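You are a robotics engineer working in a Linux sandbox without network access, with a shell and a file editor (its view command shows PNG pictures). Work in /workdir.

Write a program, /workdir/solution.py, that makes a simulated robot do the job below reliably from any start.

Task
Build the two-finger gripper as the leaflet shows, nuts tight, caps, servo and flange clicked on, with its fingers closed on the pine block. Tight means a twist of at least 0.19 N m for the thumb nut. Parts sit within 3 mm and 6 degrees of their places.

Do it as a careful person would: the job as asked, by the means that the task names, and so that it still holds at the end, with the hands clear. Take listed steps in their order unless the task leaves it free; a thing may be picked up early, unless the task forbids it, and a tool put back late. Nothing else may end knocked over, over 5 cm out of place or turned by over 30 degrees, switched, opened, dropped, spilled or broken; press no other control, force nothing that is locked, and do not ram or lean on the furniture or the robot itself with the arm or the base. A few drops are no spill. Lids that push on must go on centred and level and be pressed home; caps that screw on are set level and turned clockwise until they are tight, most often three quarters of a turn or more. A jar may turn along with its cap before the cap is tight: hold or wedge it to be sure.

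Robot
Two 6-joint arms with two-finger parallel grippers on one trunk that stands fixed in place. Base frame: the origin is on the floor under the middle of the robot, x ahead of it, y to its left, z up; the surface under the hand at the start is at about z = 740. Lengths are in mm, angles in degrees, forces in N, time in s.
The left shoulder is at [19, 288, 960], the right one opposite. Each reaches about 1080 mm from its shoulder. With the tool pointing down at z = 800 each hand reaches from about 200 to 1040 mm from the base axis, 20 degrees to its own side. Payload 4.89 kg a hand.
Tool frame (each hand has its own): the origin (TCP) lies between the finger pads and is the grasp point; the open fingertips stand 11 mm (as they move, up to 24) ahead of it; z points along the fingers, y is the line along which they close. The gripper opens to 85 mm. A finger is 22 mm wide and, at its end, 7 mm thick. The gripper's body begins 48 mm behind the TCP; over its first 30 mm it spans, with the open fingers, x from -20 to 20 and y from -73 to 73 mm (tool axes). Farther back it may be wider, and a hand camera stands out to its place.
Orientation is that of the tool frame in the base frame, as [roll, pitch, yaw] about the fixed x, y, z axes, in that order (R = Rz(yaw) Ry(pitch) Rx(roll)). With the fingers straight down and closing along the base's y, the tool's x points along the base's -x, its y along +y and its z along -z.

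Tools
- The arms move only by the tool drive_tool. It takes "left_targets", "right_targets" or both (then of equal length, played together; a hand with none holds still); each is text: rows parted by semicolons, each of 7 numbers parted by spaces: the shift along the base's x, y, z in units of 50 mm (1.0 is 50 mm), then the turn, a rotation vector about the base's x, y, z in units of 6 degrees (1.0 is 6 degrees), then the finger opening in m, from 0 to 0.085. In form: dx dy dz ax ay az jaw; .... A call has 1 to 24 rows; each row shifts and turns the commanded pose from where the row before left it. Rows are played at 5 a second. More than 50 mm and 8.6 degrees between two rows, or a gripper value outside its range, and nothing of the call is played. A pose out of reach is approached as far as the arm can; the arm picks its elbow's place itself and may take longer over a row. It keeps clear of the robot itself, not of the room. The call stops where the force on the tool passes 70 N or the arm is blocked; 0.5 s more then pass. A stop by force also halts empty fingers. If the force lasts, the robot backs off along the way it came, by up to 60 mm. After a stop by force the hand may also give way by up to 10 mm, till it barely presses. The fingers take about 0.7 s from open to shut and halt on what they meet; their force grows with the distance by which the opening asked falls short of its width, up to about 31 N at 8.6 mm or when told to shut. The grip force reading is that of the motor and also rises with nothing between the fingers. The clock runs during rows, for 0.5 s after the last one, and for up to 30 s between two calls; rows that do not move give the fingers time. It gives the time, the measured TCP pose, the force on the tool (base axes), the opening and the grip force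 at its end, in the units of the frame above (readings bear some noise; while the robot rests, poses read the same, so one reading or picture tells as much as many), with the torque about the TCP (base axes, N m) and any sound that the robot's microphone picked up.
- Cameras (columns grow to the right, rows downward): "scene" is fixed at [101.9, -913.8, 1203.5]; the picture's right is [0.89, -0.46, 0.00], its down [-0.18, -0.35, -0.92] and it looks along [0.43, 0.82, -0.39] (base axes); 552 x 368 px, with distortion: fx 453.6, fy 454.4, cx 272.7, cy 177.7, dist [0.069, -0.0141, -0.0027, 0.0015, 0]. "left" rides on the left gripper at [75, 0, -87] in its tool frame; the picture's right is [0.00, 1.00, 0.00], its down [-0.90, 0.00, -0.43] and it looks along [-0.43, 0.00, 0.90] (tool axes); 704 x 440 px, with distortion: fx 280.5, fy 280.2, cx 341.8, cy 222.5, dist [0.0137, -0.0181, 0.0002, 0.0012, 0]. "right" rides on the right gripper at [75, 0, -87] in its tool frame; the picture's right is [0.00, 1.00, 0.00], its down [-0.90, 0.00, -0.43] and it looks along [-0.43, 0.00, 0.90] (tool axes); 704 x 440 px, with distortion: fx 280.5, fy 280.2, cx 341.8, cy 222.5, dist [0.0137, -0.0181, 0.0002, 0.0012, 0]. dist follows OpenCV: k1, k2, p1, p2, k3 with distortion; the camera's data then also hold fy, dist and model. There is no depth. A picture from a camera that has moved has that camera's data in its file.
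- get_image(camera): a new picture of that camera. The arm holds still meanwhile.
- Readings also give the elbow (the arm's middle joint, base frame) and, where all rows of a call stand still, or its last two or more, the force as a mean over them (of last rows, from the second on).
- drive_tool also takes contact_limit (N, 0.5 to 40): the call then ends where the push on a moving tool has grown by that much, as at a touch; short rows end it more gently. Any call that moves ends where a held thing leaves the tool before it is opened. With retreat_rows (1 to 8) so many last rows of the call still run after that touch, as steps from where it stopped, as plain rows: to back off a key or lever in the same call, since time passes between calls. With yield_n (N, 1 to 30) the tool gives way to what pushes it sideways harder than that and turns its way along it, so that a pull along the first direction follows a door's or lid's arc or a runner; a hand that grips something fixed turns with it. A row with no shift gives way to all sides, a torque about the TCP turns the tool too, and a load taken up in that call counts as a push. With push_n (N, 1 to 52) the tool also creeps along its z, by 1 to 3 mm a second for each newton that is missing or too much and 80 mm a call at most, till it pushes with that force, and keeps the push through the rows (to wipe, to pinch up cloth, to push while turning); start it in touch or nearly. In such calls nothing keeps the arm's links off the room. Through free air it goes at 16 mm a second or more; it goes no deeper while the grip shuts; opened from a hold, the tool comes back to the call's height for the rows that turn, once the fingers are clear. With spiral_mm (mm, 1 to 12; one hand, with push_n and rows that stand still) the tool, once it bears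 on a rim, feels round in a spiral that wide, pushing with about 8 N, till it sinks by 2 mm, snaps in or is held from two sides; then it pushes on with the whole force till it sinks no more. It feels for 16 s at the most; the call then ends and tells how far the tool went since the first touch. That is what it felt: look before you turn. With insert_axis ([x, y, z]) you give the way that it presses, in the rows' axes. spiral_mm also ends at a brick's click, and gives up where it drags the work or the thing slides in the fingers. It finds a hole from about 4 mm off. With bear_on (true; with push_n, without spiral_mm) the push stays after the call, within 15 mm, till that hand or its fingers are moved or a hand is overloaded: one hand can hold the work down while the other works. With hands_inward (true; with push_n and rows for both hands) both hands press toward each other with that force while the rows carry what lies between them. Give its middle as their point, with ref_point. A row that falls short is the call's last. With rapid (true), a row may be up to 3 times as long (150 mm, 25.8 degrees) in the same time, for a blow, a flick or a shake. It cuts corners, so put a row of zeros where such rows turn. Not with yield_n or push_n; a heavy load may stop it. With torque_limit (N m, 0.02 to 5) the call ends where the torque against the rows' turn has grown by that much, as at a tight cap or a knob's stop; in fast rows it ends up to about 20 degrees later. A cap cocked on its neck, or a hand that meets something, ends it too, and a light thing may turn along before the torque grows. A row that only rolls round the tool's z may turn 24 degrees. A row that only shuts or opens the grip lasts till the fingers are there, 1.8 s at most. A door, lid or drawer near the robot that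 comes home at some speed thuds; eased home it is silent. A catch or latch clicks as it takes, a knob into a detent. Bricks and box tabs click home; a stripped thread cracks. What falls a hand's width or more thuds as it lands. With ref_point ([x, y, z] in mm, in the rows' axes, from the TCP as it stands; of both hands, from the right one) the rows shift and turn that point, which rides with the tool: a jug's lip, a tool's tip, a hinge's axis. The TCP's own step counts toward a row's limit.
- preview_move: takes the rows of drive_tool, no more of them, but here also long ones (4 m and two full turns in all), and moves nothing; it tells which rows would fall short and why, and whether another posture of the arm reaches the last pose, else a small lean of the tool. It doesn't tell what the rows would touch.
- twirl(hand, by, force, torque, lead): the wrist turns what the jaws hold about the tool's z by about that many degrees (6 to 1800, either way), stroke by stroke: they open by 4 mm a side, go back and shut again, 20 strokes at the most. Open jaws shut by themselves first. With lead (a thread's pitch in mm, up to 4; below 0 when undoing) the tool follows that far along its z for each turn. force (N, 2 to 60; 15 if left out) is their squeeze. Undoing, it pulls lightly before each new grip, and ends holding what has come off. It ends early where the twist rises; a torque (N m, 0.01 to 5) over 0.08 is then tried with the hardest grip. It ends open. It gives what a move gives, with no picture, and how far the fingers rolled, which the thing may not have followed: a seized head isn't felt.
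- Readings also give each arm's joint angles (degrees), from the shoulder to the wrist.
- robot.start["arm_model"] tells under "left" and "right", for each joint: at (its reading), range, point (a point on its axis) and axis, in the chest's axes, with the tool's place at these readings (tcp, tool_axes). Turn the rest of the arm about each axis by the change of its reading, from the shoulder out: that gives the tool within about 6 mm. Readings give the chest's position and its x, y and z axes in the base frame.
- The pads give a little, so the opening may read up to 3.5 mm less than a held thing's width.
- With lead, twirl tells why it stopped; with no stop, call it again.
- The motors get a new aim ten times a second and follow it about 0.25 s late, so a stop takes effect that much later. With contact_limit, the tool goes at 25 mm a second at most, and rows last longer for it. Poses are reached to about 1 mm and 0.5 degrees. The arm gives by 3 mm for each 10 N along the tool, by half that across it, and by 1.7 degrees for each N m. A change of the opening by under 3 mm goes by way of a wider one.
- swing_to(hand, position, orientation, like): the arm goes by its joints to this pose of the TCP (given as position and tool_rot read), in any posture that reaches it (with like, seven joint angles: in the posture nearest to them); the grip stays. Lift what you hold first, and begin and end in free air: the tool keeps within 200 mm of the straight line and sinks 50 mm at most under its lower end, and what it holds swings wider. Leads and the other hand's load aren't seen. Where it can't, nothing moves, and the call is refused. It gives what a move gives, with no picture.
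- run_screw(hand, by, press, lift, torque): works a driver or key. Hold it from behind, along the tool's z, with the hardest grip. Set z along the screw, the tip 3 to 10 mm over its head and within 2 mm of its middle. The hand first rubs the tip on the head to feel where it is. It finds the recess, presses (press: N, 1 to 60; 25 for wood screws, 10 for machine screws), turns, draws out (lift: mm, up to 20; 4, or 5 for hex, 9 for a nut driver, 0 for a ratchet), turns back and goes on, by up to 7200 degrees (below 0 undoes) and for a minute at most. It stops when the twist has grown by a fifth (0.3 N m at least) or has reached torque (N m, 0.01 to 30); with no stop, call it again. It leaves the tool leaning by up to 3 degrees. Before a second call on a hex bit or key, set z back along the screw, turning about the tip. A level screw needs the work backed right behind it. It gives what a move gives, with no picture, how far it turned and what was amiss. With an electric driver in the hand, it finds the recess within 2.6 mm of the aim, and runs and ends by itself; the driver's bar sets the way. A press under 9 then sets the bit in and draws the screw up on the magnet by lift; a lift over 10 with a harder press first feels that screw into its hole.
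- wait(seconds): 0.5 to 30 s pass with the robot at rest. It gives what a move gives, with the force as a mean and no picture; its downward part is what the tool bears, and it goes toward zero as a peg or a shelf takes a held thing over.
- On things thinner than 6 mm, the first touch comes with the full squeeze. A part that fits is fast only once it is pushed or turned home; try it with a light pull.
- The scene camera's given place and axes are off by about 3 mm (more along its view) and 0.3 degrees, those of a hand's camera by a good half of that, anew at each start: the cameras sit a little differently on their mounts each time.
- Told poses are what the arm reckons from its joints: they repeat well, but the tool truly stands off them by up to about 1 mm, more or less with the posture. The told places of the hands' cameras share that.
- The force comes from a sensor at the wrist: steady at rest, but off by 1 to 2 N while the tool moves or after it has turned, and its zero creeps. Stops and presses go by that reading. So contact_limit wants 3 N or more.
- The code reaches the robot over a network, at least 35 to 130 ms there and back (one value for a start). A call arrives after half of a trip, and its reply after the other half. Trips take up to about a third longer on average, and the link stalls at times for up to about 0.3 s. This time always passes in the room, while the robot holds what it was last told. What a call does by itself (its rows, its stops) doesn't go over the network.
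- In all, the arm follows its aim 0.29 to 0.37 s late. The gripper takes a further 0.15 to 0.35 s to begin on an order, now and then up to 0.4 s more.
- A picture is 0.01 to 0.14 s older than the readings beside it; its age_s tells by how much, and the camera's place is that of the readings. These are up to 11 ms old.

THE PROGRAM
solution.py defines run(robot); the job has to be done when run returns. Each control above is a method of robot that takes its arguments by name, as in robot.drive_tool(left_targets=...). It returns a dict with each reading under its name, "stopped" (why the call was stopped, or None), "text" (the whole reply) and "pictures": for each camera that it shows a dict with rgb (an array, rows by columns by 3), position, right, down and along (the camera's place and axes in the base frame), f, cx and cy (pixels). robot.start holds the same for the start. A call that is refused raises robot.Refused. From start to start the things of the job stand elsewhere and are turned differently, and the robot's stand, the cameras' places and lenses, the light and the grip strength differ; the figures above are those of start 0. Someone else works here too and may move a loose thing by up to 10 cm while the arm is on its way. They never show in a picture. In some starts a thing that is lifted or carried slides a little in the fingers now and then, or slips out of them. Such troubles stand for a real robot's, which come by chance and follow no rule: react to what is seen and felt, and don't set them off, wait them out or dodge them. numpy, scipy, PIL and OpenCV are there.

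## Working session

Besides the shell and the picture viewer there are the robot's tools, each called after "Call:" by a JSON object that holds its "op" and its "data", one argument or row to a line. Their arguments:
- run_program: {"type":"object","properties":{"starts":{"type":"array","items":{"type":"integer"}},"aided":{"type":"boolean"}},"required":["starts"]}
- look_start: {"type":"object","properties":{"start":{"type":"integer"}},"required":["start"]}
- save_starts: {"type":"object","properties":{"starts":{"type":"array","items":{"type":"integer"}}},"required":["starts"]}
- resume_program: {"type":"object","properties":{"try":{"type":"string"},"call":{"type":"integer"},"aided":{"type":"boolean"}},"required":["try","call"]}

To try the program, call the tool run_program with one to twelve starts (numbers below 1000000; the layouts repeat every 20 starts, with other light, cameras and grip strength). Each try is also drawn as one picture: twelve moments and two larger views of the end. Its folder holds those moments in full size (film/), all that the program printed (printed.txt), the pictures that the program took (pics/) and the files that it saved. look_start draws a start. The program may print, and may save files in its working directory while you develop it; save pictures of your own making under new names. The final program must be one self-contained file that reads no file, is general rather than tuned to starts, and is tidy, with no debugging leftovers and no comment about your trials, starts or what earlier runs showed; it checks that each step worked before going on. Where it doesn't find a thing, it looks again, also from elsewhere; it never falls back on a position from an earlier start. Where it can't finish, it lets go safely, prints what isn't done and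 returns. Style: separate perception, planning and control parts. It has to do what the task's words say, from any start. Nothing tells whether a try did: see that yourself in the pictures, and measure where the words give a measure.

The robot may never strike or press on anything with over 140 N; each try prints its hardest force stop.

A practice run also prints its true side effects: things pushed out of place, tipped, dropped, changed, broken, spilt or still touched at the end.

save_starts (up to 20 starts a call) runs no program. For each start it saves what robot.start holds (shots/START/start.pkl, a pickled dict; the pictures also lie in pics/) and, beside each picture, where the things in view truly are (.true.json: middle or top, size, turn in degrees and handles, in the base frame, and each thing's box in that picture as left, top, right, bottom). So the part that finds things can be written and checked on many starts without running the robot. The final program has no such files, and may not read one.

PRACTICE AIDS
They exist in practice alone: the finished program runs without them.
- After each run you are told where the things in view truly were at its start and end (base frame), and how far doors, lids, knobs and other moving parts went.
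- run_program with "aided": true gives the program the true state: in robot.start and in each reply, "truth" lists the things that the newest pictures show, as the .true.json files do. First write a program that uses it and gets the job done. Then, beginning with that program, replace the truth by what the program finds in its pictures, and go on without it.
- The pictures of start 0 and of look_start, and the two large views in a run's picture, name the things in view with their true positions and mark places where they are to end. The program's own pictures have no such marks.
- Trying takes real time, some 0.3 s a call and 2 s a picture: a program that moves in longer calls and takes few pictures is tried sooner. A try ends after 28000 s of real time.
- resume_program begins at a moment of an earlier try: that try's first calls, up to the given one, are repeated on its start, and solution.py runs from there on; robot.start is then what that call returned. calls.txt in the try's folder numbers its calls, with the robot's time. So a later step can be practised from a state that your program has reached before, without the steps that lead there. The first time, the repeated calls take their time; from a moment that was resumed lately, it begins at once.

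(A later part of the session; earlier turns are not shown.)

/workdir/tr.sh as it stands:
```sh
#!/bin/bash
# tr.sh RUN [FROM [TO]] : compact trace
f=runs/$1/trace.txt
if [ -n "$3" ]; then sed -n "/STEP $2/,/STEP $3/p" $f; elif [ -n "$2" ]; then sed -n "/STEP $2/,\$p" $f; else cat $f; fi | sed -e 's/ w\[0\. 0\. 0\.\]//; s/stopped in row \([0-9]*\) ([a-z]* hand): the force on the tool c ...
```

```bash
cd /workdir; cat src/j_handle.py; cat src/k_build.py
```

```text
# ======================================================================================
# Control: finding, taking and leaving parts
# ======================================================================================

class Handler(Workplace):
    """Handles loose parts; lost lists those that have to be looked for."""

    def __init__(self, robot):
        super().__init__(robot)
        self.lost = []

    def likely_spots(self, kind, site):
        """Where to look for a part: at the site, wherever its paint shows on the table, and on the bed."""
        if site is not None:
            yield site
        side, seen = self.arm.reach.side, []
        for sign, (x, y) in itertools.product((side, -side), self.SURVEY_SPOTS):
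            view = self.look_down(x, sign * y, self.SURVEY_HEIGHT - 40)
            self.scene.recheck([view])
            for spot in self.scene.strange_spots(view, kind):
                if all(np.linalg.norm(spot - other) > 70 for other in seen):
                    seen.append(spot)
                    yield spot
        yield from carry(self.scene.bed, [(40, 0, 0), (160, 0, 0), (-80, 0, 0)])

    def hunt(self, kind, spot):
        views = self.look_round(spot)
        self.scene.recheck(views, spot)
        return Hunt(self.scene, views, kind, spot).best()

    def find(self, kind, site):
        """Finds a part, however it lies, and adds it to the scene; tells whether it could."""
        best, found = Hunt.FAIR, None
        for spot in self.likely_spots(kind, site):
            grade, thing = self.hunt(kind, spot)
            if grade > 0.7 * Hunt.FAIR and np.linalg.norm(thing.middle[:2] - spot[:2]) > 50:
                grade, thing = self.hunt(kind, thing.middle)
            if grade > best:
                best, found = grade, thing
            if best > (Hunt.FAIR + 0.05 if spot is site else Hunt.SURE):
                break
        if found:
            self.scene.add(found)
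        return found is not None

    def approach(self, kind, planner):
        """Brings an open hand over a part of this kind, seen just now; one that has fallen goes first."""
        scene, site = self.scene, None
        for _ in range(5):
            if not (scene.all_of(kind) or self.find(kind, site)):
                raise DeadEnd(f"no {kind.name} was found")
            fallen = [thing for thing in scene.all_of(kind) if not scene.stands_on_table(thing)]
            pick = planner.best(fallen or scene.all_of(kind), {side: arm.aim for side, arm in self.arms.items()})
            if pick is None:
                raise DeadEnd(f"no hand can take the {kind.name} as it lies")
            arm, site = self.use(pick.side), pick.thing.middle
            view = self.look_from(pick.hand @ pose(z=55))
            scene.recheck([view], site)
            if fallen and pick.thing not in scene.loose:
                raise Lost(kind, site, "has moved")
            scene.discover([view])
            if pick.thing in scene.loose:
                closer = planner.best([pick.thing], {arm.side: arm.aim})
                if closer is not None and closer.cost < pick.cost + 20:
                    return closer
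        raise Trouble(f"the {kind.name} wasn't seen from close by")

    def grip_at(self, goal, width, gap):
        """Comes along the fingers to a pose and shuts them; tells whether they hold something that wide."""
        arm, axis = self.arm, goal[:3, 2]
        opening = arm.jaw = min(width + 2 * gap, WIDE_OPEN)
        back = backed_off(goal, hand_boxes(width - 1, opening), self.scene.obstacles())
        self.travel(back)
        arm.settle(back, axis, [(0, 0, -20)], 0.8 if gap > 4 else 0.6)
        arm.feel(axis * ((goal - arm.pose)[:3, 3] @ axis))
        if arm.is_at(goal, 3) and arm.grip(width):
            return True
        arm.set_jaw(opening)
        arm.go(back, 20)
        return False

    def take(self, pick, planner):
        arm, scene, grasp, thing = self.arm, self.scene, pick.grasp, pick.thing
        gripped = self.grip_at(pick.hand, grasp.width, pick.gap)
        scene.loose.remove(thing)
        if gripped:
            held = fit_held(arm.look(), thing.kind, grasp.held(arm.pose, thing.pose))[0]
            arm.load = Load(thing.kind, grasp.width, held)
            if arm.feel((0, 0, 14 if scene.stands_on_table(thing) else 30), 14, 7):
                return
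            arm.lower(arm.pose[2, 3] - pick.hand[2, 3])
            self.let_go()
        planner.failed.append(pick.hand)
        raise Lost(thing.kind, thing.middle, "couldn't be taken")

    def let_go(self):
        """Opens the jaws and draws the hand back; gives the place of the part."""
        arm, load = self.arm, self.arm.load
        arm.relax()
        T = arm.pose @ load.held
        arm.set_jaw(max(load.width, arm.opening) + RELEASE)
        self.draw_back(carry(T, load.kind.model.points))
        return carry(T, load.kind.model.middle)

    def draw_back(self, points=()):
        arm = self.arm
        arm.go(backed_off(arm.aim, arm.boxes, np.vstack([self.scene.obstacles(), *points])), 20)

    def put_down(self, planner):
        """Leaves the held part on a free spot of the table, as upright as the hand allows."""
        arm, load = self.arm, self.arm.load
        T = planner.resting_place(arm.side, arm.aim, load)
        if T is None:
            raise DeadEnd(f"there is no place to put the {load.kind.name}")
        self.travel(raised(T @ inverse(load.held), 14 + load.sag))
        arm.lower(load.sag + (16 if lowest_point(T, load.kind) < self.scene.level + 0.5 else 14), 4, 3)
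        self.lost.append(Lost(load.kind, self.let_go(), "was put down"))

    def clear_up(self, planner):
        """Empties the hand and finds all that is lost."""
        if self.arm.load:
            self.put_down(planner)
        elif self.lost:
            self.draw_back()
        while self.lost:
            self.arm.lift(max(0.0, self.scene.level + 130 - self.arm.aim[2, 3]), 40)
            self.find(self.lost[0].kind, self.lost[0].site)
            del self.lost[0]
# ======================================================================================
# Control: the job
# ======================================================================================

class Builder(Handler):
    TRIES = 14
    SEATED, ENGAGED = 1.5, 4.5
    NUT_LEAD, NUT_TORQUE = 1.25, 0.3

    # ---------------------------------------------------------------- mounting a part

    def line_up(self, step, spin):
        """Looks at the held part and the bed; gives the hand's pose that seats the part."""
        arm, scene, load = self.arm, self.scene, self.arm.load
        view = arm.look()
        held, support = follow_held(view, load.kind, load.held)
        if support < 0.33 or tilt_of(held) > 9:
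            raise load.shifted()
        load.held = held
        in_hand = [(load.kind.model, view.hand @ held)]
        bed = fit_bed(view, scene, in_hand)[0]
        for name in step.rests_on:
            scene.mounted[name].pose = fit_mounted(view, scene, bed, name, in_hand)[0]
        return bed @ step.seat(scene.mounted) @ pose(yaw=spin) @ inverse(held)

    def insert(self, step, goal):
        """Lowers the held part onto its seat, or a nut onto its thread; tells whether it got there."""
        arm, snaps = self.arm, self.link.snaps

        def gap():
            return arm.pose[2, 3] - goal[2, 3]

        def home(within):
            return self.link.snaps > snaps if step.finish == "click" else gap() < within

        above = raised(goal, step.lead_in + 3)
        arm.go(above)
        arm.settle(above, UP, carry(arm.load.held, step.kind.model.bores), 0.45)
        arm.lower(gap() + 4, 7, 2)
        for force in {"drop": (15,), "click": (15, 28), "screw": ()}[step.finish]:
            if not home(self.SEATED):
                arm.lower(max(gap(), 0) + 0.4 * force, force, 1.5)
                arm.relax()
        return home(step.lead_in + 1 if step.finish == "screw" else self.ENGAGED)

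    def is_tight(self, width):
        """Tries the nut between the open jaws with the full grip."""
        arm = self.arm
        if arm.reach.wrist_turn(arm.pose) < -120:
            arm.go(arm.aim @ pose(yaw=45))
        tight = arm.grip(width) and not arm.play(straight(arm.aim, arm.aim @ pose(yaw=-20), 1, 1),
                                                 torque_limit=self.NUT_TORQUE)
        arm.set_jaw(width + RELEASE)
        return tight

    def screw_down(self, step):
        """Turns the nut till it is tight; tells whether it ran down the thread first, else undoes it."""
        arm, width = self.arm, self.arm.load.width
        arm.relax()
        start, tight = arm.pose[2, 3], False
        for _ in range(6):
            if arm.twirl(1800, self.NUT_TORQUE, self.NUT_LEAD):
                tight = self.is_tight(width)
            if tight:
                break
            if start - arm.pose[2, 3] > step.lead_in:
                arm.lift(start - arm.pose[2, 3] - step.lead_in + 2)
        cocked = tight and start - arm.pose[2, 3] < step.lead_in / 2
        if cocked:
            arm.twirl(-1800, 2 * self.NUT_TORQUE, -self.NUT_LEAD)
            arm.set_jaw(width + RELEASE)
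        self.draw_back()
        return tight and not cocked

    def mount(self, step):
        arm, scene, load, snaps = self.arm, self.scene, self.arm.load, self.link.snaps
        seat = scene.bed @ step.seat(scene.mounted)
        spin = best_spin(arm.reach, step, seat, load.held, load.width, nearby(scene.obstacles(), seat[:2, 3], 260))[1]
        goal = seat @ pose(yaw=spin) @ inverse(load.held)
        self.travel(raised(goal, step.lead_in + 20))
        for _ in range(2):
            arm.go(raised(goal, step.lead_in + 8), 5, contact_limit=12)
            goal = self.line_up(step, spin)
            if self.insert(step, goal):
                break
        else:
            arm.go(raised(goal, step.lead_in + 20), 5, contact_limit=20)
            raise Trouble(f"the {step.name} doesn't go home")
        part = Thing(step.kind, step.seat(scene.mounted) @ pose(yaw=spin))
        if step.finish == "screw":
            holds = self.screw_down(step)
        else:
            self.let_go()
            holds = step.finish == "drop" or self.link.snaps > snaps
        scene.mounted[step.name] = part
        view = self.look_from(raised(goal, 55))
        part.pose, support = fit_mounted(view, scene, fit_bed(view, scene)[0], step.name)
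        if not holds or step.finish == "drop" and support < 0.42:
            del scene.mounted[step.name]
            raise Lost(step.kind, carry(seat, step.kind.model.middle), "doesn't sit right")

    # ---------------------------------------------------------------- putting things right

    def look_at_links(self):
        scene = self.scene
        for colour, side in SIDES:
            if not swinging_links(scene.mounted, colour):
                continue
            over = scene.bed @ pose(50, side * 65, 110)
            _, hand, goal = min(((reach.stretch(H) + abs(reach.wrist_turn(H)) / 60, hand, H)
                                 for hand, reach in self.reaches.items() for yaw in (-135, -90, -45)
                                 for H in [over @ pose(yaw=side * yaw) @ pose(20)] if reach.allows(H)),
                                key=lambda option: option[0])
            self.use(hand)
            view = self.look_from(goal)
            bed = fit_bed(view, scene)[0]
            for links in swinging_links(scene.mounted, colour):
                mounted_at = functools.partial(swung, scene.mounted, links)
                angles = [yaw_of(scene.mounted[links[0]].pose), *range(0, side * 91, side * 5)]
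                names = links + carried_by(scene.mounted, links)
                scene.mounted = mounted_at(fit_swing(view, bed, mounted_at, names, angles))

    def straighten_links(self):
        """Swings links that were knocked round back by their pins."""
        for attempt in range(8):
            self.look_at_links()
            wrong = link_out_of_line(self.scene.mounted, 0.15 * attempt)
            if wrong is None:
                return
            side, width, path = pin_grip(self.scene, self.reaches, *wrong)
            arm = self.use(side)
            if self.grip_at(path[0], width, 4):
                if arm.play(path[1:], contact_limit=12):
                    arm.settle(path[-1], UP, [(0, 0, -20)], 0.5)
                arm.set_jaw(width + RELEASE)
                self.draw_back()
        raise Trouble("the links can't be brought into line")

    def lies_in_place(self, step):
        """Counts a part that needs no fastening as mounted if it has come to lie on its seat."""
        scene = self.scene
        for thing in scene.all_of(step.kind) if step.finish == "drop" else ():
            T = inverse(scene.bed) @ thing.pose
            if step.is_seated(T, scene.mounted):
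                scene.loose.remove(thing)
                scene.mounted[step.name] = Thing(step.kind, pose(*T[:2, 3], step.seat(scene.mounted)[2, 3], yaw_of(T)))
                return True
        return False

    def do(self, step):
        """Mounts one part, and puts right whatever goes wrong on the way."""
        scene, planner = self.scene, PickPlanner(self.scene, self.reaches, step)
        disturbed, last = False, None
        for _ in range(self.TRIES):
            try:
                self.clear_up(planner)
                done = step.name in scene.mounted or self.lies_in_place(step)
                if disturbed and not any(map(scene.is_over_bed, scene.loose)):
                    self.straighten_links()
                    disturbed = False
                if done:
                    return
                pick = self.approach(step.kind, planner)
                self.take(pick, planner)
                if pick.direct:
                    self.mount(step)
                    return
            except DeadEnd:
                raise
            except Trouble as trouble:
                disturbed, last = True, trouble
                if isinstance(trouble, Lost):
                    self.lost.append(trouble)
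        raise DeadEnd(last or f"the {step.name} can't be taken so that it can be mounted")

    # ---------------------------------------------------------------- closing the fingers

    def push(self, points, side, yaw):
        """Takes the side of the shut jaws through points of the bed's frame, from outside inward."""
        arm, scene = self.arm, self.scene
        arm.jaw = 0.0
        path = [scene.bed @ pose(x, y + side * FINGER_SIZES[0][0], z + tip_reach(0), yaw) for x, y, z in points]
        back = backed_off(path[0], hand_boxes(0, 0), scene.obstacles())
        self.travel(back)
        if arm.go(path[0], 5, contact_limit=5):
            arm.play(path[1:], contact_limit=8)
            arm.go(path[0], 5)
        arm.go(back, 20)

    def inspect_finger(self, colour, side, yaw):
        """Looks down along the block's side; gives the link's angle and the pad's gap."""
        scene = self.scene
        view = self.look_from(scene.bed @ pose(115, side * 36, 125, yaw) @ pose(75))
        bed = fit_bed(view, scene)[0]
        for name, changes in ((f"{colour} gear link", [pose(yaw=side * turn) for turn in range(-4, 17, 4)]),
                              ("pine block", [pose()]),
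                              (f"{colour} pad", [pose(y=y) for y in range(-8, 9, 2)])):
            scene.mounted[name].pose = fit_mounted(view, scene, bed, name, (), changes)[0]
        return side * yaw_of(scene.mounted[f"{colour} gear link"].pose), pad_gap(scene.mounted, colour)

    def close_fingers(self):
        """Swings the links shut by their caps, then lays both pads against the block."""
        scene = self.scene
        _, hand, yaw = min((reach.stretch(H) + abs(reach.wrist_turn(H)) / 30, hand, yaw)
                           for hand, reach in self.reaches.items() for yaw in (90, -90)
                           for H in [scene.bed @ pose(100, 0, 60, yaw)])
        self.use(hand)
        for colour, side in SIDES:
            self.push(cap_push(scene.mounted, colour, side), side, yaw)
            for other, sense in SIDES:
                scene.mounted = swung(scene.mounted, *swinging_links(scene.mounted, other), sense * (SHUT_ANGLE + 1))
        seen_shut = 0
        for turn, (colour, side) in enumerate(SIDES * 6):
            angle, gap = self.inspect_finger(colour, side, yaw)
            seen_shut += 1
            if angle > SHUT_ANGLE + 2 + 0.2 * turn:
                seen_shut = 0
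                self.push(cap_push(scene.mounted, colour, side), side, yaw)
            elif gap > 0.6 + 0.1 * turn:
                seen_shut = 0
                self.push(pad_push(scene.mounted, colour, side), side, yaw)
            if seen_shut == 2:
                return
        raise Trouble("the fingers aren't closed on the block")

    # ---------------------------------------------------------------- the whole

    def build(self, steps):
        for step in steps:
            self.do(step)

    def withdraw(self):
        """Leaves what the hand still holds on the table and takes both hands clear."""
        if self.arm.load:
            step = next(step for step in leaflet_steps() if step.kind is self.arm.load.kind)
            self.put_down(PickPlanner(self.scene, self.reaches, step))
        for arm in self.arms.values():
            self.park(arm)


def twice(action):
    try:
        action()
    except Trouble:
        action()


def run(robot):
    builder = Builder(robot)
    try:
        twice(builder.prepare)
        builder.build(leaflet_steps())
        twice(builder.close_fingers)
    except Trouble as trouble:
        mounted = builder.scene.mounted if builder.scene else {}
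        left = [f"mounting the {step.name}" for step in leaflet_steps() if step.name not in mounted]
        print(f"Stopped: {trouble}. Not done: {', '.join(left + ['closing the fingers'])}.")
    try:
        if builder.scene:
            twice(builder.withdraw)
    except Trouble as trouble:
        print(f"The hands aren't clear: {trouble}.")
```

```bash
cd /workdir; cat src/h_arm.py src/i_work.py src/f_close.py
```

```text
# ======================================================================================
# Control: one arm
# ======================================================================================

class Trouble(Exception):
    """Something didn't work as planned."""


class DeadEnd(Trouble):
    """A trouble that another try wouldn't mend."""


class Lost(Trouble):
    """It is no longer known how a part lies; site is a point near which it should be."""

    def __init__(self, kind, site, what):
        super().__init__(f"the {kind.name} {what}")
        self.kind, self.site = kind, np.array(site[:3], float)


class Link:
    """The robot, its newest readings, and the count of parts that it has heard snap on."""

    def __init__(self, robot):
        self.robot, self.readings, self.snaps = robot, robot.start, 0

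    def call(self, name, **arguments):
        try:
            reply = getattr(self.robot, name)(**arguments)
        except self.robot.Refused as refusal:
            raise Trouble(f"{name} was refused: {refusal}") from refusal
        if "left_position" in reply:
            self.readings = reply
        heard = str(reply.get("heard"))
        self.snaps += heard.count("snap") + heard.count("click") - heard.count("pop")
        return reply


class Load:
    """A part in the jaws; held is its pose in the hand's frame, sag how much lower it may hang."""

    def __init__(self, kind, width, held):
        self.kind, self.width, self.held, self.sag = kind, width, held, 0.0

    def shifted(self):
        self.sag = 25.0
        return Trouble(f"the {self.kind.name} has shifted in the jaws")


def camera_axes(picture):
    u, _, vt = np.linalg.svd(np.column_stack([picture["right"], picture["down"], picture["along"]]))
    return u @ vt


def straight(start, goal, step, turn_step=8.0):
    """Poses in even steps from just after the start to the goal."""
    shift, turn = goal[:3, 3] - start[:3, 3], turn_of(goal @ inverse(start))
    count = max(1, math.ceil(max(np.linalg.norm(shift) / step, np.linalg.norm(turn) / turn_step)))
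    poses = [twist(turn=turn * k / count) @ start for k in range(1, count + 1)]
    for k, T in enumerate(poses, 1):
        T[:3, 3] = start[:3, 3] + shift * k / count
    return poses


class Arm:
    """Moves one hand. aim is the commanded pose; offset takes the arm's readings to the scene's frame."""

    def __init__(self, link, side):
        self.link, self.side = link, side
        start = link.readings
        self.reach = Reach(np.add(start["chest position"], start["arm_model"][side]["point"][0]))
        self.offset = np.zeros(3)
        self.aim, self.jaw = self.pose, min(self.opening, WIDE_OPEN)
        picture = start["pictures"][side]
        self.mount = twist(camera_axes(picture).T @ (picture["position"] - self.pose[:3, 3]))
        self.tint = self.load = None

    @property
    def pose(self):
        T = twist(self.link.readings[self.side + "_position"] + self.offset)
        T[:3, :3] = Rotation.from_euler("xyz", self.link.readings[self.side + "_tool_rot"], degrees=True).as_matrix()
        return T @ TOOL_TO_HAND

    @property
    def opening(self):
        return float(self.link.readings[self.side + "_opening"])

    @property
    def boxes(self):
        """Boxes that hold the hand, with its load, while the jaws go to the opening asked."""
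        if self.load:
            return with_load(hand_boxes(self.opening, self.opening), self.load.kind, self.load.held, self.load.sag)
        return hand_boxes(min(self.jaw, self.opening), min(max(self.jaw, self.opening), WIDE_OPEN))

    def look(self):
        picture = self.link.call("get_image", camera=self.side)["pictures"][self.side]
        wrist = twist(self.pose[:3, 3])
        wrist[:3, :3] = camera_axes(picture)
        view = View(picture, wrist @ self.mount, self.pose, self.opening)
        if self.tint is not None:
            view.sort_paints(self.tint)
        return view

    def play(self, poses, **options):
        """Plays one row for each pose; tells whether the hand got to the last one."""
        for first in range(0, len(poses), 24):
            chain = [self.aim] + poses[first:first + 24]
            rows = [[*(b[:3, 3] - a[:3, 3]) / 50, *turn_of(b @ inverse(a)) / 6, self.jaw / 1000]
                    for a, b in zip(chain, chain[1:])]
            text = "; ".join(" ".join(f"{value:.5f}" for value in row) for row in rows)
            stopped = self.link.call("drive_tool", **{self.side + "_targets": text}, **options)["stopped"]
            self.aim = chain[-1]
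            if stopped and "contact_limit" in options:
                self.aim = self._got_to(chain)
            elif stopped or "push_n" in options or not (options or self.is_at(self.aim, 4)):
                self.aim = self.pose
            self._check_load(poses[:first + 24])
            if self.aim is not chain[-1]:
                return False
        return True

    def is_at(self, goal, distance):
        return (np.linalg.norm(goal[:3, 3] - self.pose[:3, 3]) < distance
                and np.linalg.norm(turn_of(goal @ inverse(self.pose))) < 0.6 * distance)

    def _got_to(self, chain):
        """The commanded pose after a touch: on the rows' line, as far along as the hand got."""
        line = [T for a, b in zip(chain, chain[1:]) for T in straight(a, b, 0.2, 0.2)]
        here = self.pose[:3, 3]
        nearest = min([chain[0]] + line, key=lambda T: np.linalg.norm(T[:3, 3] - here))
        return nearest if np.linalg.norm(nearest[:3, 3] - here) < 3 else self.pose

    def _check_load(self, poses):
        """Checks the opening against the load's width; a part is missed a few rows after it has left the jaws."""
        load = self.load
        if load and self.opening < self.jaw + 2:
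            self.load = None
            row = int(np.argmin([np.linalg.norm(T[:3, 3] - self.pose[:3, 3]) for T in poses]))
            raise Lost(load.kind, carry(poses[max(0, row - 3)] @ load.held, load.kind.model.middle), "has slipped")
        if load and not load.sag and not self._spans(load.width):
            raise load.shifted()

    def _spans(self, width):
        return max(width - 4.5, 3) < self.opening < width + 2

    def go(self, goal, step=45.0, **options):
        return self.play(straight(self.aim, goal, step), **options)

    def follow(self, path, goal, step):
        """Goes up to a path, along it and down to the goal."""
        across = [path[0]]
        for T, after in zip(path[1:], path[2:]):
            if len(straight(across[-1], after, step + 3, 8.4)) > 1:
                across += straight(across[-1], T, step + 3, 8.4)
        across += straight(across[-1], path[-1], step + 3, 8.4)
        rise = straight(self.aim, path[0], step) if path[0][2, 3] > self.aim[2, 3] + 3 else []
        return self.play(rise + across + path[-1:] + straight(path[-1], goal, step))

    def feel(self, shift, limit=5.0, step=5.0):
        """Shifts the hand; tells whether it got there without a push of more than the limit."""
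        return self.go(twist(shift) @ self.aim, step, contact_limit=limit)

    def lower(self, distance, limit=5.0, step=5.0):
        return self.feel((0, 0, -distance), limit, step)

    def lift(self, distance, step=20.0):
        return self.go(raised(self.aim, distance), step)

    def settle(self, goal, axis, keys, tolerance):
        """Corrects the commanded pose till these points of the hand's frame are on the goal, seen along an axis."""
        for attempt in range(7):
            misses = carry(goal, keys) - carry(self.pose, keys)
            turn = turn_of(goal @ inverse(self.pose))
            miss = max(np.linalg.norm(np.cross(misses, axis), axis=1).max(), 0.6 * np.linalg.norm(turn))
            if miss < tolerance * (1 + 0.12 * attempt):
                break
            gain, shift = 0.6 if attempt else 0.8, goal[:3, 3] - self.pose[:3, 3]
            aim = twist(turn=gain * turn) @ self.aim
            aim[:3, 3] = self.aim[:3, 3] + gain * (shift - (shift @ axis) * axis)
            self.go(aim)

    def relax(self):
        """Takes the push off whatever the hand bears on."""
        lag = self.pose[:3, 3] - self.aim[:3, 3]
        if np.linalg.norm(lag) > 1.3:
            self.go(twist(lag) @ self.aim, 3)

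    def set_jaw(self, opening):
        self.load, self.jaw = None, min(max(opening, 0.0), WIDE_OPEN)
        self.play([self.aim])

    def grip(self, width):
        """Shuts the jaws with their full force; tells whether they hold something that wide."""
        self.jaw = max(0.0, width - 12)
        self.play([self.aim] * 3)
        return self._spans(width)

    def twirl(self, by, torque, lead):
        """Turns what stands between the jaws, stroke by stroke; tells whether the twist rose to the torque."""
        self.load = None
        stopped = self.link.call("twirl", hand=self.side, by=by, force=15, torque=torque, lead=lead)["stopped"]
        self.aim, self.jaw = self.pose, min(self.opening, WIDE_OPEN)
        return bool(stopped)
# ======================================================================================
# Control: both arms at the table
# ======================================================================================

class Workplace:
    """Both arms and what they know of the table; arm is the one at work."""

    TABLE_GUESS, SURVEY_HEIGHT = 740.0, 320.0
    SURVEY_SPOTS = ((675, 170), (410, 170), (410, 520), (675, 520))

    def __init__(self, robot):
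        self.link = Link(robot)
        self.arms = {side: Arm(self.link, side) for side in ("left", "right")}
        self.arm = self.arms["right"]
        self.scene = None

    @property
    def reaches(self):
        return {side: arm.reach for side, arm in self.arms.items()}

    def travel(self, goal, stay_clear=False, arm=None):
        """Takes a hand over all things to the goal; with stay_clear it stops short where they are near."""
        arm = arm or self.arm
        step, cruise = (24, 12) if arm.load else (45, 110)
        if stay_clear:
            clear = max(clear_height(goal, arm.boxes, self.scene.obstacles(), 10), arm.reach.lowest(goal))
            goal = raised(goal, max(0.0, clear - goal[2, 3]))
        for _ in range(2):
            if arm.follow(way(self.scene, arm.reach, arm.aim, goal, arm.boxes, cruise), goal, step):
                return
        raise Trouble(f"the {arm.side} hand didn't get where it was sent")

    def park(self, arm):
        spot = arm.reach.base + (400, arm.reach.side * 200)
        goal = pose(*spot, self.scene.level + 300, arm.reach.heading(spot))
        if np.linalg.norm(goal[:3, 3] - arm.aim[:3, 3]) > 20:
            self.travel(goal, arm=arm)

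    def use(self, side):
        for arm in self.arms.values():
            if arm.side != side:
                self.park(arm)
        self.arm = self.arms[side]
        return self.arm

    def look_from(self, goal):
        self.arm.jaw = WIDE_OPEN
        self.travel(goal, stay_clear=True)
        return self.arm.look()

    def look_down(self, x, y, height, yaw=0.0):
        """A picture from over a point, by the hand that gets there."""
        goal = pose(x, y, self.scene.level + height, yaw)
        if not (self.arm.reach.allows(goal) and y * self.arm.reach.side > -150):
            self.use("left" if y > 0 else "right")
        return self.look_from(goal)

    def look_round(self, point):
        """Pictures of a point from above and from three sides, set right by the bed where they show it."""
        point = np.append(point[:2], self.scene.level + 120)
        views = [self.look_down(min(max(point[0] + 10, 380), 780), point[1], 200)]
        if self.arm.reach.stretch(pose(*point)) > 4 or self.arm.reach.radius(pose(*point)) < Reach.NEAREST:
            self.use(min(self.arms, key=lambda side: self.arms[side].reach.stretch(pose(*point))))
        reach = self.arm.reach
        turns = sorted((-120, 0, 120), reverse=reach.wrist_turn(self.arm.aim) > 0)
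        views += [self.look_from(pose(*point, reach.heading(point) + turn) @ pose(-15)) for turn in turns]
        if np.linalg.norm(point[:2] - carry(self.scene.bed, BED.middle)[:2]) < BED.radius:
            for view in views:
                bed, support = fit_bed(view, self.scene)
                if support > 0.4:
                    view.place = self.scene.bed @ inverse(bed) @ view.place
        return views

    def prepare(self):
        """Looks over the table, gauges each hand and its camera at the bed, and finds the parts."""
        views = {arm: self.survey(arm) for arm in self.arms.values()}
        self.scene = Scene(sum(views.values(), []), self.TABLE_GUESS)
        beds = {}
        for arm in self.arms.values():
            self.use(arm.side)
            change, beds[arm] = self.gauge(arm)
            arm.mount = arm.mount @ change
            for view in views[arm]:
                view.place = view.place @ change
        bed = beds[self.arm]
        for arm in self.arms.values():
            arm.offset = carry(bed, (20, 0, 0)) - carry(beds[arm], (20, 0, 0))
            arm.aim = twist(arm.offset) @ arm.aim
            for view in views[arm]:
                view.place, view.hand = twist(arm.offset) @ view.place, twist(arm.offset) @ view.hand
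        self.scene = Scene(sum(views.values(), []), bed[2, 3])
        self.scene.bed = bed

    def survey(self, arm):
        height, views = self.TABLE_GUESS + self.SURVEY_HEIGHT, []
        arm.jaw = WIDE_OPEN
        arm.lift(height - arm.aim[2, 3], 45)
        for x, y in self.SURVEY_SPOTS:
            arm.go(pose(x, arm.reach.side * y, height))
            views.append(arm.look())
        arm.tint = np.median([view.table_tint() for view in views], 0)
        for view in views:
            view.sort_paints(arm.tint)
        return views

    def gauge(self, arm):
        """Touches the bed's plate for its height, then looks at it from four sides."""
        scene = self.scene
        spot = scene.bed @ pose(-45, -22, PLATE + tip_reach(0))
        spot = min((spot, spot @ pose(yaw=180)), key=lambda H: abs(arm.reach.wrist_turn(H)))
        arm.jaw = 0.0
        self.travel(raised(spot, 45))
        if arm.lower(65, 4):
            raise Trouble("the bed wasn't felt where it was seen")
        arm.lift(3)
        arm.lower(8, 3.5, 1)
        bed = raised(scene.bed, arm.pose[2, 3] - spot[2, 3])
        arm.lift(45)
        views = []
        for turn, x in ((-125, 50), (-40, -30), (45, 60), (130, -20)):
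            at = carry(bed, (x, 0, 85))
            views.append(self.look_from(pose(*at, arm.reach.heading(at) + turn)))
        change, bed, support = calibrate(views, bed, scene.standing()[2:])
        if support < 0.4:
            raise Trouble(f"the {arm.side} camera couldn't be gauged on the bed")
        return change, bed


# ======================================================================================
# Perception: the camera's mount, the bed and the held part from close by
# ======================================================================================

def calibrate(views, bed, beside):
    """The change of the camera's pose on its mount, and the bed's pose, that make all views agree."""
    def placed(x):
        return twist(x[:3], x[3:6]), bed @ pose(x[6], x[7], 0, x[8])

    def layout(x):
        change, T = placed(x)
        cameras = [inverse(view.place @ change) for view in views]
        return [(view, BED, camera @ T, [(model, camera @ P) for model, P in beside])
                for view, camera in zip(views, cameras)]

    x, support = fit_edges(layout, [3] * 3 + [0.4] * 3 + [6, 6, 2], (10, 7, 4, 3, 2, 1.5))
    return placed(x) + (support,)


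def fit_bed(view, scene, held=()):
    """The bed's pose as this picture has it, which takes up the arm's errors at this posture."""
    hiding = scene.standing()[2:] + list(held)
    hiding = [(model, T) for model, T in hiding if np.linalg.norm(T[:2, 3] - scene.bed[:2, 3]) < 330]
    below = pose(*view.hand[:2, 3], scene.level + PLATE)
    return fit_pose([view], BED, scene.bed, (1, 1, 0.5, 0.08, 0.08, 0.25), (5, 3, 2, 1.5), hiding, below)


def fit_mounted(view, scene, bed, name, held=(), changes=(np.eye(4),)):
    """A mounted part's pose in the bed's frame, and the share of its edges met; the fit begins at each change."""
    thing = scene.mounted[name]
    hiding = [(other.kind.model, bed @ other.pose) for other in scene.mounted.values() if other is not thing]
    swings = thing.kind in (RED_GEAR, BLUE_GEAR, LINK, PINION)
    spread = (0.1, 0.1, 0, 0, 0, 2) if swings else (1, 1, 0, 0, 0, 0.7 if thing.kind.period else 0)
    T, support = max((fit_pose([view], thing.kind.model, bed @ thing.pose @ change, spread, (6, 4, 2, 1.5),
                               hiding + [(BED, bed)] + list(held)) for change in changes), key=lambda fit: fit[1])
    return inverse(bed) @ T, support


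def fit_swing(view, bed, mounted_at, names, angles):
    """The angle at which these parts, which swing together, go best with a picture.

    mounted_at(angle) gives all mounted parts. The fit begins at each angle; the first is the likeliest.
    """
    camera = inverse(view.place) @ bed

    def layout(x):
        placed = {name: (thing.kind.model, camera @ thing.pose) for name, thing in mounted_at(x[0]).items()}
        return [(view, *placed[name], [(BED, camera)] + [item for other, item in placed.items() if other != name])
                for name in names]

    fits = [fit_edges(layout, [300], (5, 3, 1.5), [angle]) for angle in angles]
    return max(fits, key=lambda fit: fit[1] + 0.03 * (fit is fits[0]))[0][0]


def fit_held(view, kind, held, spread=(1, 0.3, 0.3, 0.2, 0.7), change=np.eye(4)):
    """A held part's pose in the hand's frame, and the share of its edges met; the fit begins at the change."""
    pinch = view.hand @ pinch_point(view.opening)
    spin = 0 if not kind.period else 3 if kind is PINION else 0.4
    T = pinch @ change @ inverse(pinch) @ view.hand @ held
    T, support = fit_pose([view], kind.model, T, (*spread, spin), about=pinch)
    return inverse(view.hand) @ T, support


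def follow_held(view, kind, held):
    """The same for a part that was seen in the jaws before, and may since have slid down or pivoted."""
    def merit(fit):
        change = inverse(pinch_point(view.opening)) @ fit[0] @ inverse(held) @ pinch_point(view.opening)
        return fit[1] - 0.06 * max(0, abs(change[0, 3]) - 0.4) - 0.012 * abs(change[2, 3]) - 0.003 * tilt_of(change)

    changes = [twist((0, 0, -slide), (0, pivot, 0)) for slide in (0, 3, 7, 12) for pivot in (0, 4, -4, 10, -10)]
    fits = [fit_held(view, kind, held, (0.1, 0.3, 3, 0.2, 2), change) for change in changes]
    return max([fit_held(view, kind, held), *fits], key=merit)
```

```bash
cd /workdir; cat exp3.py t21.py; for n in 4 8; do echo == $n; W=150 ./tr.sh 019_start$n | grep -E "STEP|DROP|TROUBLE|hunt|pick|rest|swing" | cut -c1-150 | tail -70; done
```

```text
def EXPERIMENT(robot):
    rng = np.random.default_rng(int(abs(robot.start['right_position'][0] * 10 + robot.start['left_position'][1] * 1000)) % 99991 + SEED)
    orig = Arm.play; done = set()
    def play(self, poses, **o):
        b = Dev.b; load = self.load
        if load and not o and len(poses) > 4 and Dev.step not in done and sys._getframe(3).f_code.co_name == 'mount':
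            done.add(Dev.step)
            ks = [k for k, T in enumerate(poses[:-1]) if (abs(carry(inverse(b.scene.bed) @ T @ load.held, load.kind.model.middle)[:2] - (40, 0)) < (190, 88)).all()]
            if ks and rng.random() < CHANCE:
                k = max(1, int(rng.choice(ks)) - 2); jaw = self.jaw
                dlog('DROP', Dev.step, carry(inverse(b.scene.bed) @ poses[min(k + 2, len(poses) - 1)] @ load.held, load.kind.model.middle))
                orig(self, poses[:k]); self.load = None; self.jaw = min(85, load.width + 7)
                orig(self, poses[k:k + 2]); orig(self, [self.aim] * 2); orig(self, [raised(self.aim, 6)]); self.jaw = jaw; orig(self, [self.aim] * 4); self.load = load
                self._check_load(poses[:k + 5])
                return False
        return orig(self, poses, **o)
    Arm.play = play
    plain_run(robot)
SEED, CHANCE = 0, 0.4
# offline: follow_held on line-up views, fit_swing on post-release views
from dev import *
for run in sys.argv[1:]:
    V=[v for v in runviews(run,lambda p:p['caller'][0]=='line_up') if v]
    for v in V:
        k=KIND[v.load['kind']]; h=v.load['held']; t=time.time(); r=follow_held(v,k,h); s=fit_held(v,k,h)
        f=lambda r: six(pose(z=tip_reach(v.opening)-4)@r[0]@inverse(h)@pose(z=4-tip_reach(v.opening)))[[0,2,4]].round(1)
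        if abs(f(r)-f(s)).max()>0.45: print(run[-6:],v.meta['step'],'still',f(s),f'{s[1]:.2f}','->',f(r),f'{r[1]:.2f}',f'{time.time()-t:.1f}s')
== 4
 939 LOOK 300 ['look_from', 'look_round', 'hunt', 'find']
 hunt blue finger site [ 561.24 -113.74] -> [ 561.29 -113.72 788.84] bed [ 54.3 -33.69 49.92] tilt 91 low 34.8 grade 0.77
 pick right [ 561.29 -113.72 788.84] yaw 81 tilt 22 cost 344.0 gap 6 pinch [ 61.2 -14.75 5. ] -156 RELAY
 pick right [ 561.29 -113.72 788.84] yaw 81 tilt 22 cost 342.9 gap 6 pinch [ 61.2 -14.75 5. ] -156 RELAY
TROUBLE 946 the blue finger couldn't be taken
 950 LOOK 302 ['look_from', 'look_down', 'look_round', 'hunt']
 952 LOOK 303 ['look_from', 'look_round', 'hunt', 'find']
 954 LOOK 304 ['look_from', 'look_round', 'hunt', 'find']
 956 LOOK 305 ['look_from', 'look_round', 'hunt', 'find']
 hunt blue finger site [ 561.29 -113.72] -> [ 561.26 -113.74 789. ] bed [ 54.32 -33.72 50.09] tilt 91 low 34.7 grade 0.77
 pick right [ 561.26 -113.74 789. ] yaw 82 tilt 22 cost 344.9 gap 6 pinch [ 60. -12. 5.] 160 RELAY
 pick right [ 561.26 -113.74 789. ] yaw 82 tilt 22 cost 344.2 gap 6 pinch [ 60. -12. 5.] 160 RELAY
TROUBLE 963 the blue finger couldn't be taken
 967 LOOK 307 ['look_from', 'look_down', 'look_round', 'hunt']
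 969 LOOK 308 ['look_from', 'look_round', 'hunt', 'find']
 971 LOOK 309 ['look_from', 'look_round', 'hunt', 'find']
 973 LOOK 310 ['look_from', 'look_round', 'hunt', 'find']
 hunt blue finger site [ 561.26 -113.74] -> [ 561.29 -113.69 788.82] bed [ 54.27 -33.69 49.9 ] tilt 91 low 34.6 grade 0.77
 pick right [ 561.29 -113.69 788.82] yaw 81 tilt 48 cost 346.8 gap 6 pinch [ 65.34 -16.53 5. ] -130 RELAY
 pick right [ 561.29 -113.69 788.82] yaw 81 tilt 48 cost 345.6 gap 6 pinch [ 65.34 -16.53 5. ] -130 RELAY
TROUBLE 980 the blue finger couldn't be taken
 984 LOOK 312 ['look_from', 'look_down', 'look_round', 'hunt']
 986 LOOK 313 ['look_from', 'look_round', 'hunt', 'find']
 988 LOOK 314 ['look_from', 'look_round', 'hunt', 'find']
 990 LOOK 315 ['look_from', 'look_round', 'hunt', 'find']
 hunt blue finger site [ 561.29 -113.69] -> [ 561.28 -113.71 788.82] bed [ 54.29 -33.7 49.91] tilt 91 low 34.7 grade 0.77
 pick right [ 561.28 -113.71 788.82] yaw 82 tilt 13 cost 348.9 gap 6 pinch [ 60. -12. 5.] -178 RELAY
 pick right [ 561.28 -113.71 788.82] yaw 82 tilt 13 cost 348.0 gap 6 pinch [ 60. -12. 5.] -178 RELAY
TROUBLE 997 the blue finger couldn't be taken
 1001 LOOK 317 ['look_from', 'look_down', 'look_round', 'hunt']
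 1004 LOOK 318 ['look_from', 'look_round', 'hunt', 'find']
 1006 LOOK 319 ['look_from', 'look_round', 'hunt', 'find']
 1008 LOOK 320 ['look_from', 'look_round', 'hunt', 'find']
 hunt blue finger site [ 561.28 -113.71] -> [ 561.29 -113.68 788.9 ] bed [ 54.26 -33.69 49.99] tilt 91 low 34.7 grade 0.77
 pick left [ 561.29 -113.68 788.9 ] yaw 81 tilt 60 cost 349.9 gap 6 pinch [ 60. -12. 5.] -118 RELAY
 pick left [ 561.29 -113.68 788.9 ] yaw 81 tilt 60 cost 344.9 gap 6 pinch [ 60. -12. 5.] -118 RELAY
TROUBLE 1017 the blue finger couldn't be taken
 1021 LOOK 322 ['look_from', 'look_down', 'look_round', 'hunt']
 1024 LOOK 323 ['look_from', 'look_round', 'hunt', 'find']
 1026 LOOK 324 ['look_from', 'look_round', 'hunt', 'find']
 1028 LOOK 325 ['look_from', 'look_round', 'hunt', 'find']
 hunt blue finger site [ 561.29 -113.68] -> [ 561.25 -113.73 788.89] bed [ 54.31 -33.73 49.98] tilt 91 low 34.7 grade 0.77
 pick right [ 561.25 -113.73 788.89] yaw 82 tilt 13 cost 350.5 gap 6 pinch [ 60.21 -19. 5. ] -178 RELAY
 pick right [ 561.25 -113.73 788.89] yaw 82 tilt 13 cost 349.5 gap 6 pinch [ 60.21 -19. 5. ] -178 RELAY
TROUBLE 1036 the blue finger couldn't be taken
 1040 LOOK 327 ['look_from', 'look_down', 'look_round', 'hunt']
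 1042 LOOK 328 ['look_from', 'look_round', 'hunt', 'find']
 1044 LOOK 329 ['look_from', 'look_round', 'hunt', 'find']
 1046 LOOK 330 ['look_from', 'look_round', 'hunt', 'find']
 hunt blue finger site [ 561.25 -113.73] -> [ 561.21 -113.71 788.96] bed [ 54.29 -33.77 50.05] tilt 91 low 34.5 grade 0.77
 pick right [ 561.21 -113.71 788.96] yaw 82 tilt 11 cost 362.1 gap 6 pinch [ 60. -12. 5.] -178 RELAY
 pick right [ 561.21 -113.71 788.96] yaw 82 tilt 11 cost 361.3 gap 6 pinch [ 60. -12. 5.] -178 RELAY
TROUBLE 1054 the blue finger couldn't be taken
 1058 LOOK 332 ['look_from', 'look_down', 'look_round', 'hunt']
 1060 LOOK 333 ['look_from', 'look_round', 'hunt', 'find']
 1062 LOOK 334 ['look_from', 'look_round', 'hunt', 'find']
 1064 LOOK 335 ['look_from', 'look_round', 'hunt', 'find']
 hunt blue finger site [ 561.21 -113.71] -> [ 561.27 -113.71 788.87] bed [ 54.28 -33.71 49.96] tilt 91 low 34.8 grade 0.77
 pick right [ 561.27 -113.71 788.87] yaw -98 tilt 35 cost 362.2 gap 6 pinch [ 56.14 -17.84 5. ] -33 RELAY
 pick right [ 561.27 -113.71 788.87] yaw -98 tilt 35 cost 358.6 gap 6 pinch [ 56.14 -17.84 5. ] -33 RELAY
TROUBLE 1072 the blue finger couldn't be taken
 1076 LOOK 337 ['look_from', 'look_down', 'look_round', 'hunt']
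 1078 LOOK 338 ['look_from', 'look_round', 'hunt', 'find']
 1080 LOOK 339 ['look_from', 'look_round', 'hunt', 'find']
 1082 LOOK 340 ['look_from', 'look_round', 'hunt', 'find']
 hunt blue finger site [ 561.27 -113.71] -> [ 561.3 -113.73 788.82] bed [ 54.31 -33.68 49.91] tilt 91 low 34.9 grade 0.77
 pick right [ 561.3 -113.73 788.82] yaw -98 tilt 48 cost 363.3 gap 6 pinch [ 57.82 -14.06 5. ] -47 RELAY
 pick right [ 561.3 -113.73 788.82] yaw -98 tilt 48 cost 359.9 gap 6 pinch [ 57.82 -14.06 5. ] -47 RELAY
TROUBLE 1090 the blue finger couldn't be taken
TROUBLE 1090 the blue finger couldn't be taken
== 8
 430 LOOK 110 ['look_from', 'look_round', 'hunt', 'find']
 hunt thumb nut site [571.61 242.27] -> [572.18 243.93 743.33] bed [-253.94 -22.98 4.12] tilt 4 low -5.4 grade 0.79
 pick left [572.18 243.93 743.33] yaw -129 tilt 0 cost 27.3 gap 6 pinch [0.19 0.09 8.51] 26 RELAY
 pick left [572.09 243.45 743.33] yaw -129 tilt 0 cost 27.2 gap 6 pinch [0.19 0.09 8.51] 26 RELAY
 rest (array([570. , 240. , 739.22]), 0)
TROUBLE 443 the thumb nut was put down
 446 LOOK 113 ['look_from', 'look_down', 'look_round', 'hunt']
 448 LOOK 114 ['look_from', 'look_round', 'hunt', 'find']
 451 LOOK 115 ['look_from', 'look_round', 'hunt', 'find']
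 453 LOOK 116 ['look_from', 'look_round', 'hunt', 'find']
 hunt thumb nut site [571.89 245. ] -> [572.89 246.04 743.11] bed [-256.04 -22.27 3.89] tilt 3 low -5.5 grade 0.79
 pick left [572.89 246.04 743.11] yaw -129 tilt 0 cost 27.3 gap 6 pinch [ 0.08 -0.16 8.51] -65 RELAY
 pick left [572.91 245.69 743.11] yaw -129 tilt 0 cost 27.2 gap 6 pinch [ 0.08 -0.16 8.51] -65 RELAY
 rest (array([570. , 240. , 739.22]), 0)
TROUBLE 464 the thumb nut was put down
 467 LOOK 119 ['look_from', 'look_down', 'look_round', 'hunt']
 469 LOOK 120 ['look_from', 'look_round', 'hunt', 'find']
 471 LOOK 121 ['look_from', 'look_round', 'hunt', 'find']
 473 LOOK 122 ['look_from', 'look_round', 'hunt', 'find']
 hunt thumb nut site [569.58 240.58] -> [569.72 241.29 743.23] bed [-251.3 -25.44 4.01] tilt 3 low -5.4 grade 0.80
 pick left [569.72 241.29 743.23] yaw -143 tilt 0 cost 27.5 gap 6 pinch [ 0.05 -0.14 8.5 ] -71 RELAY
 pick left [569.59 241.07 743.23] yaw -143 tilt 0 cost 27.2 gap 6 pinch [ 0.05 -0.14 8.5 ] -71 RELAY
 rest (array([570. , 240. , 739.22]), 0)
TROUBLE 484 the thumb nut was put down
 487 LOOK 125 ['look_from', 'look_down', 'look_round', 'hunt']
 489 LOOK 126 ['look_from', 'look_round', 'hunt', 'find']
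 491 LOOK 127 ['look_from', 'look_round', 'hunt', 'find']
 493 LOOK 128 ['look_from', 'look_round', 'hunt', 'find']
 hunt thumb nut site [569.72 240.4 ] -> [571.6 242.19 743.07] bed [-252.19 -23.55 3.85] tilt 3 low -5.5 grade 0.78
 pick left [571.6 242.19 743.07] yaw -142 tilt 0 cost 27.5 gap 6 pinch [ 0.07 -0.14 8.5 ] -62 RELAY
 pick left [571.13 241.9 743.07] yaw -142 tilt 0 cost 27.2 gap 6 pinch [ 0.07 -0.14 8.5 ] -62 RELAY
 rest (array([570. , 240. , 739.22]), 0)
TROUBLE 506 the thumb nut was put down
 509 LOOK 131 ['look_from', 'look_down', 'look_round', 'hunt']
 511 LOOK 132 ['look_from', 'look_round', 'hunt', 'find']
 513 LOOK 133 ['look_from', 'look_round', 'hunt', 'find']
 515 LOOK 134 ['look_from', 'look_round', 'hunt', 'find']
 hunt thumb nut site [568.43 243.23] -> [570.02 243.99 743.17] bed [-253.99 -25.13 3.95] tilt 3 low -5.4 grade 0.78
 pick left [570.02 243.99 743.17] yaw -109 tilt 0 cost 27.6 gap 6 pinch [0.15 0.04 8.5 ] 14 RELAY
 pick left [569.91 243.66 743.17] yaw -109 tilt 0 cost 27.2 gap 6 pinch [0.15 0.04 8.5 ] 14 RELAY
 rest (array([570. , 240. , 739.22]), 0)
TROUBLE 528 the thumb nut was put down
 531 LOOK 137 ['look_from', 'look_down', 'look_round', 'hunt']
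 533 LOOK 138 ['look_from', 'look_round', 'hunt', 'find']
 535 LOOK 139 ['look_from', 'look_round', 'hunt', 'find']
 537 LOOK 140 ['look_from', 'look_round', 'hunt', 'find']
 hunt thumb nut site [569.98 244.08] -> [570.3 244.26 743.49] bed [-254.27 -24.85 4.28] tilt 4 low -5.2 grade 0.78
 pick left [570.3 244.26 743.49] yaw -127 tilt 0 cost 27.3 gap 6 pinch [ 0.14 -0.12 8.51] -40 RELAY
 pick left [570.2 244.02 743.49] yaw -127 tilt 0 cost 27.2 gap 6 pinch [ 0.14 -0.12 8.51] -40 RELAY
 rest (array([570. , 240. , 739.22]), 0)
TROUBLE 550 the thumb nut was put down
 553 LOOK 143 ['look_from', 'look_down', 'look_round', 'hunt']
 556 LOOK 144 ['look_from', 'look_round', 'hunt', 'find']
 558 LOOK 145 ['look_from', 'look_round', 'hunt', 'find']
 560 LOOK 146 ['look_from', 'look_round', 'hunt', 'find']
 hunt thumb nut site [573.59 245.58] -> [574.89 246.67 743.18] bed [-256.67 -20.27 3.96] tilt 3 low -5.5 grade 0.79
 pick left [574.89 246.67 743.18] yaw -129 tilt 0 cost 27.3 gap 6 pinch [ 0.11 -0.14 8.51] -53 RELAY
 pick left [574.81 246.39 743.18] yaw -129 tilt 0 cost 27.2 gap 6 pinch [ 0.11 -0.14 8.51] -53 RELAY
 rest (array([570. , 240. , 739.22]), 0)
TROUBLE 573 the thumb nut was put down
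 576 LOOK 149 ['look_from', 'look_down', 'look_round', 'hunt']
 578 LOOK 150 ['look_from', 'look_round', 'hunt', 'find']
 580 LOOK 151 ['look_from', 'look_round', 'hunt', 'find']
 582 LOOK 152 ['look_from', 'look_round', 'hunt', 'find']
 hunt thumb nut site [569.68 238.71] -> [570.22 238.79 748.05] bed [-248.8 -24.94 8.83] tilt 178 low -0.6 grade 0.78
 pick left [570.22 238.79 748.05] yaw -111 tilt 22 cost 79.8 gap 6 pinch [ 0. 0. 11.5] 156 RELAY
 pick left [570.13 237.87 748.05] yaw -111 tilt 22 cost 79.9 gap 6 pinch [ 0. 0. 11.5] 156 RELAY
TROUBLE 590 the thumb nut has slipped
 rest (array([577.29, 245.2 , 753.87]), 96)
TROUBLE 596 the thumb nut was put down
```

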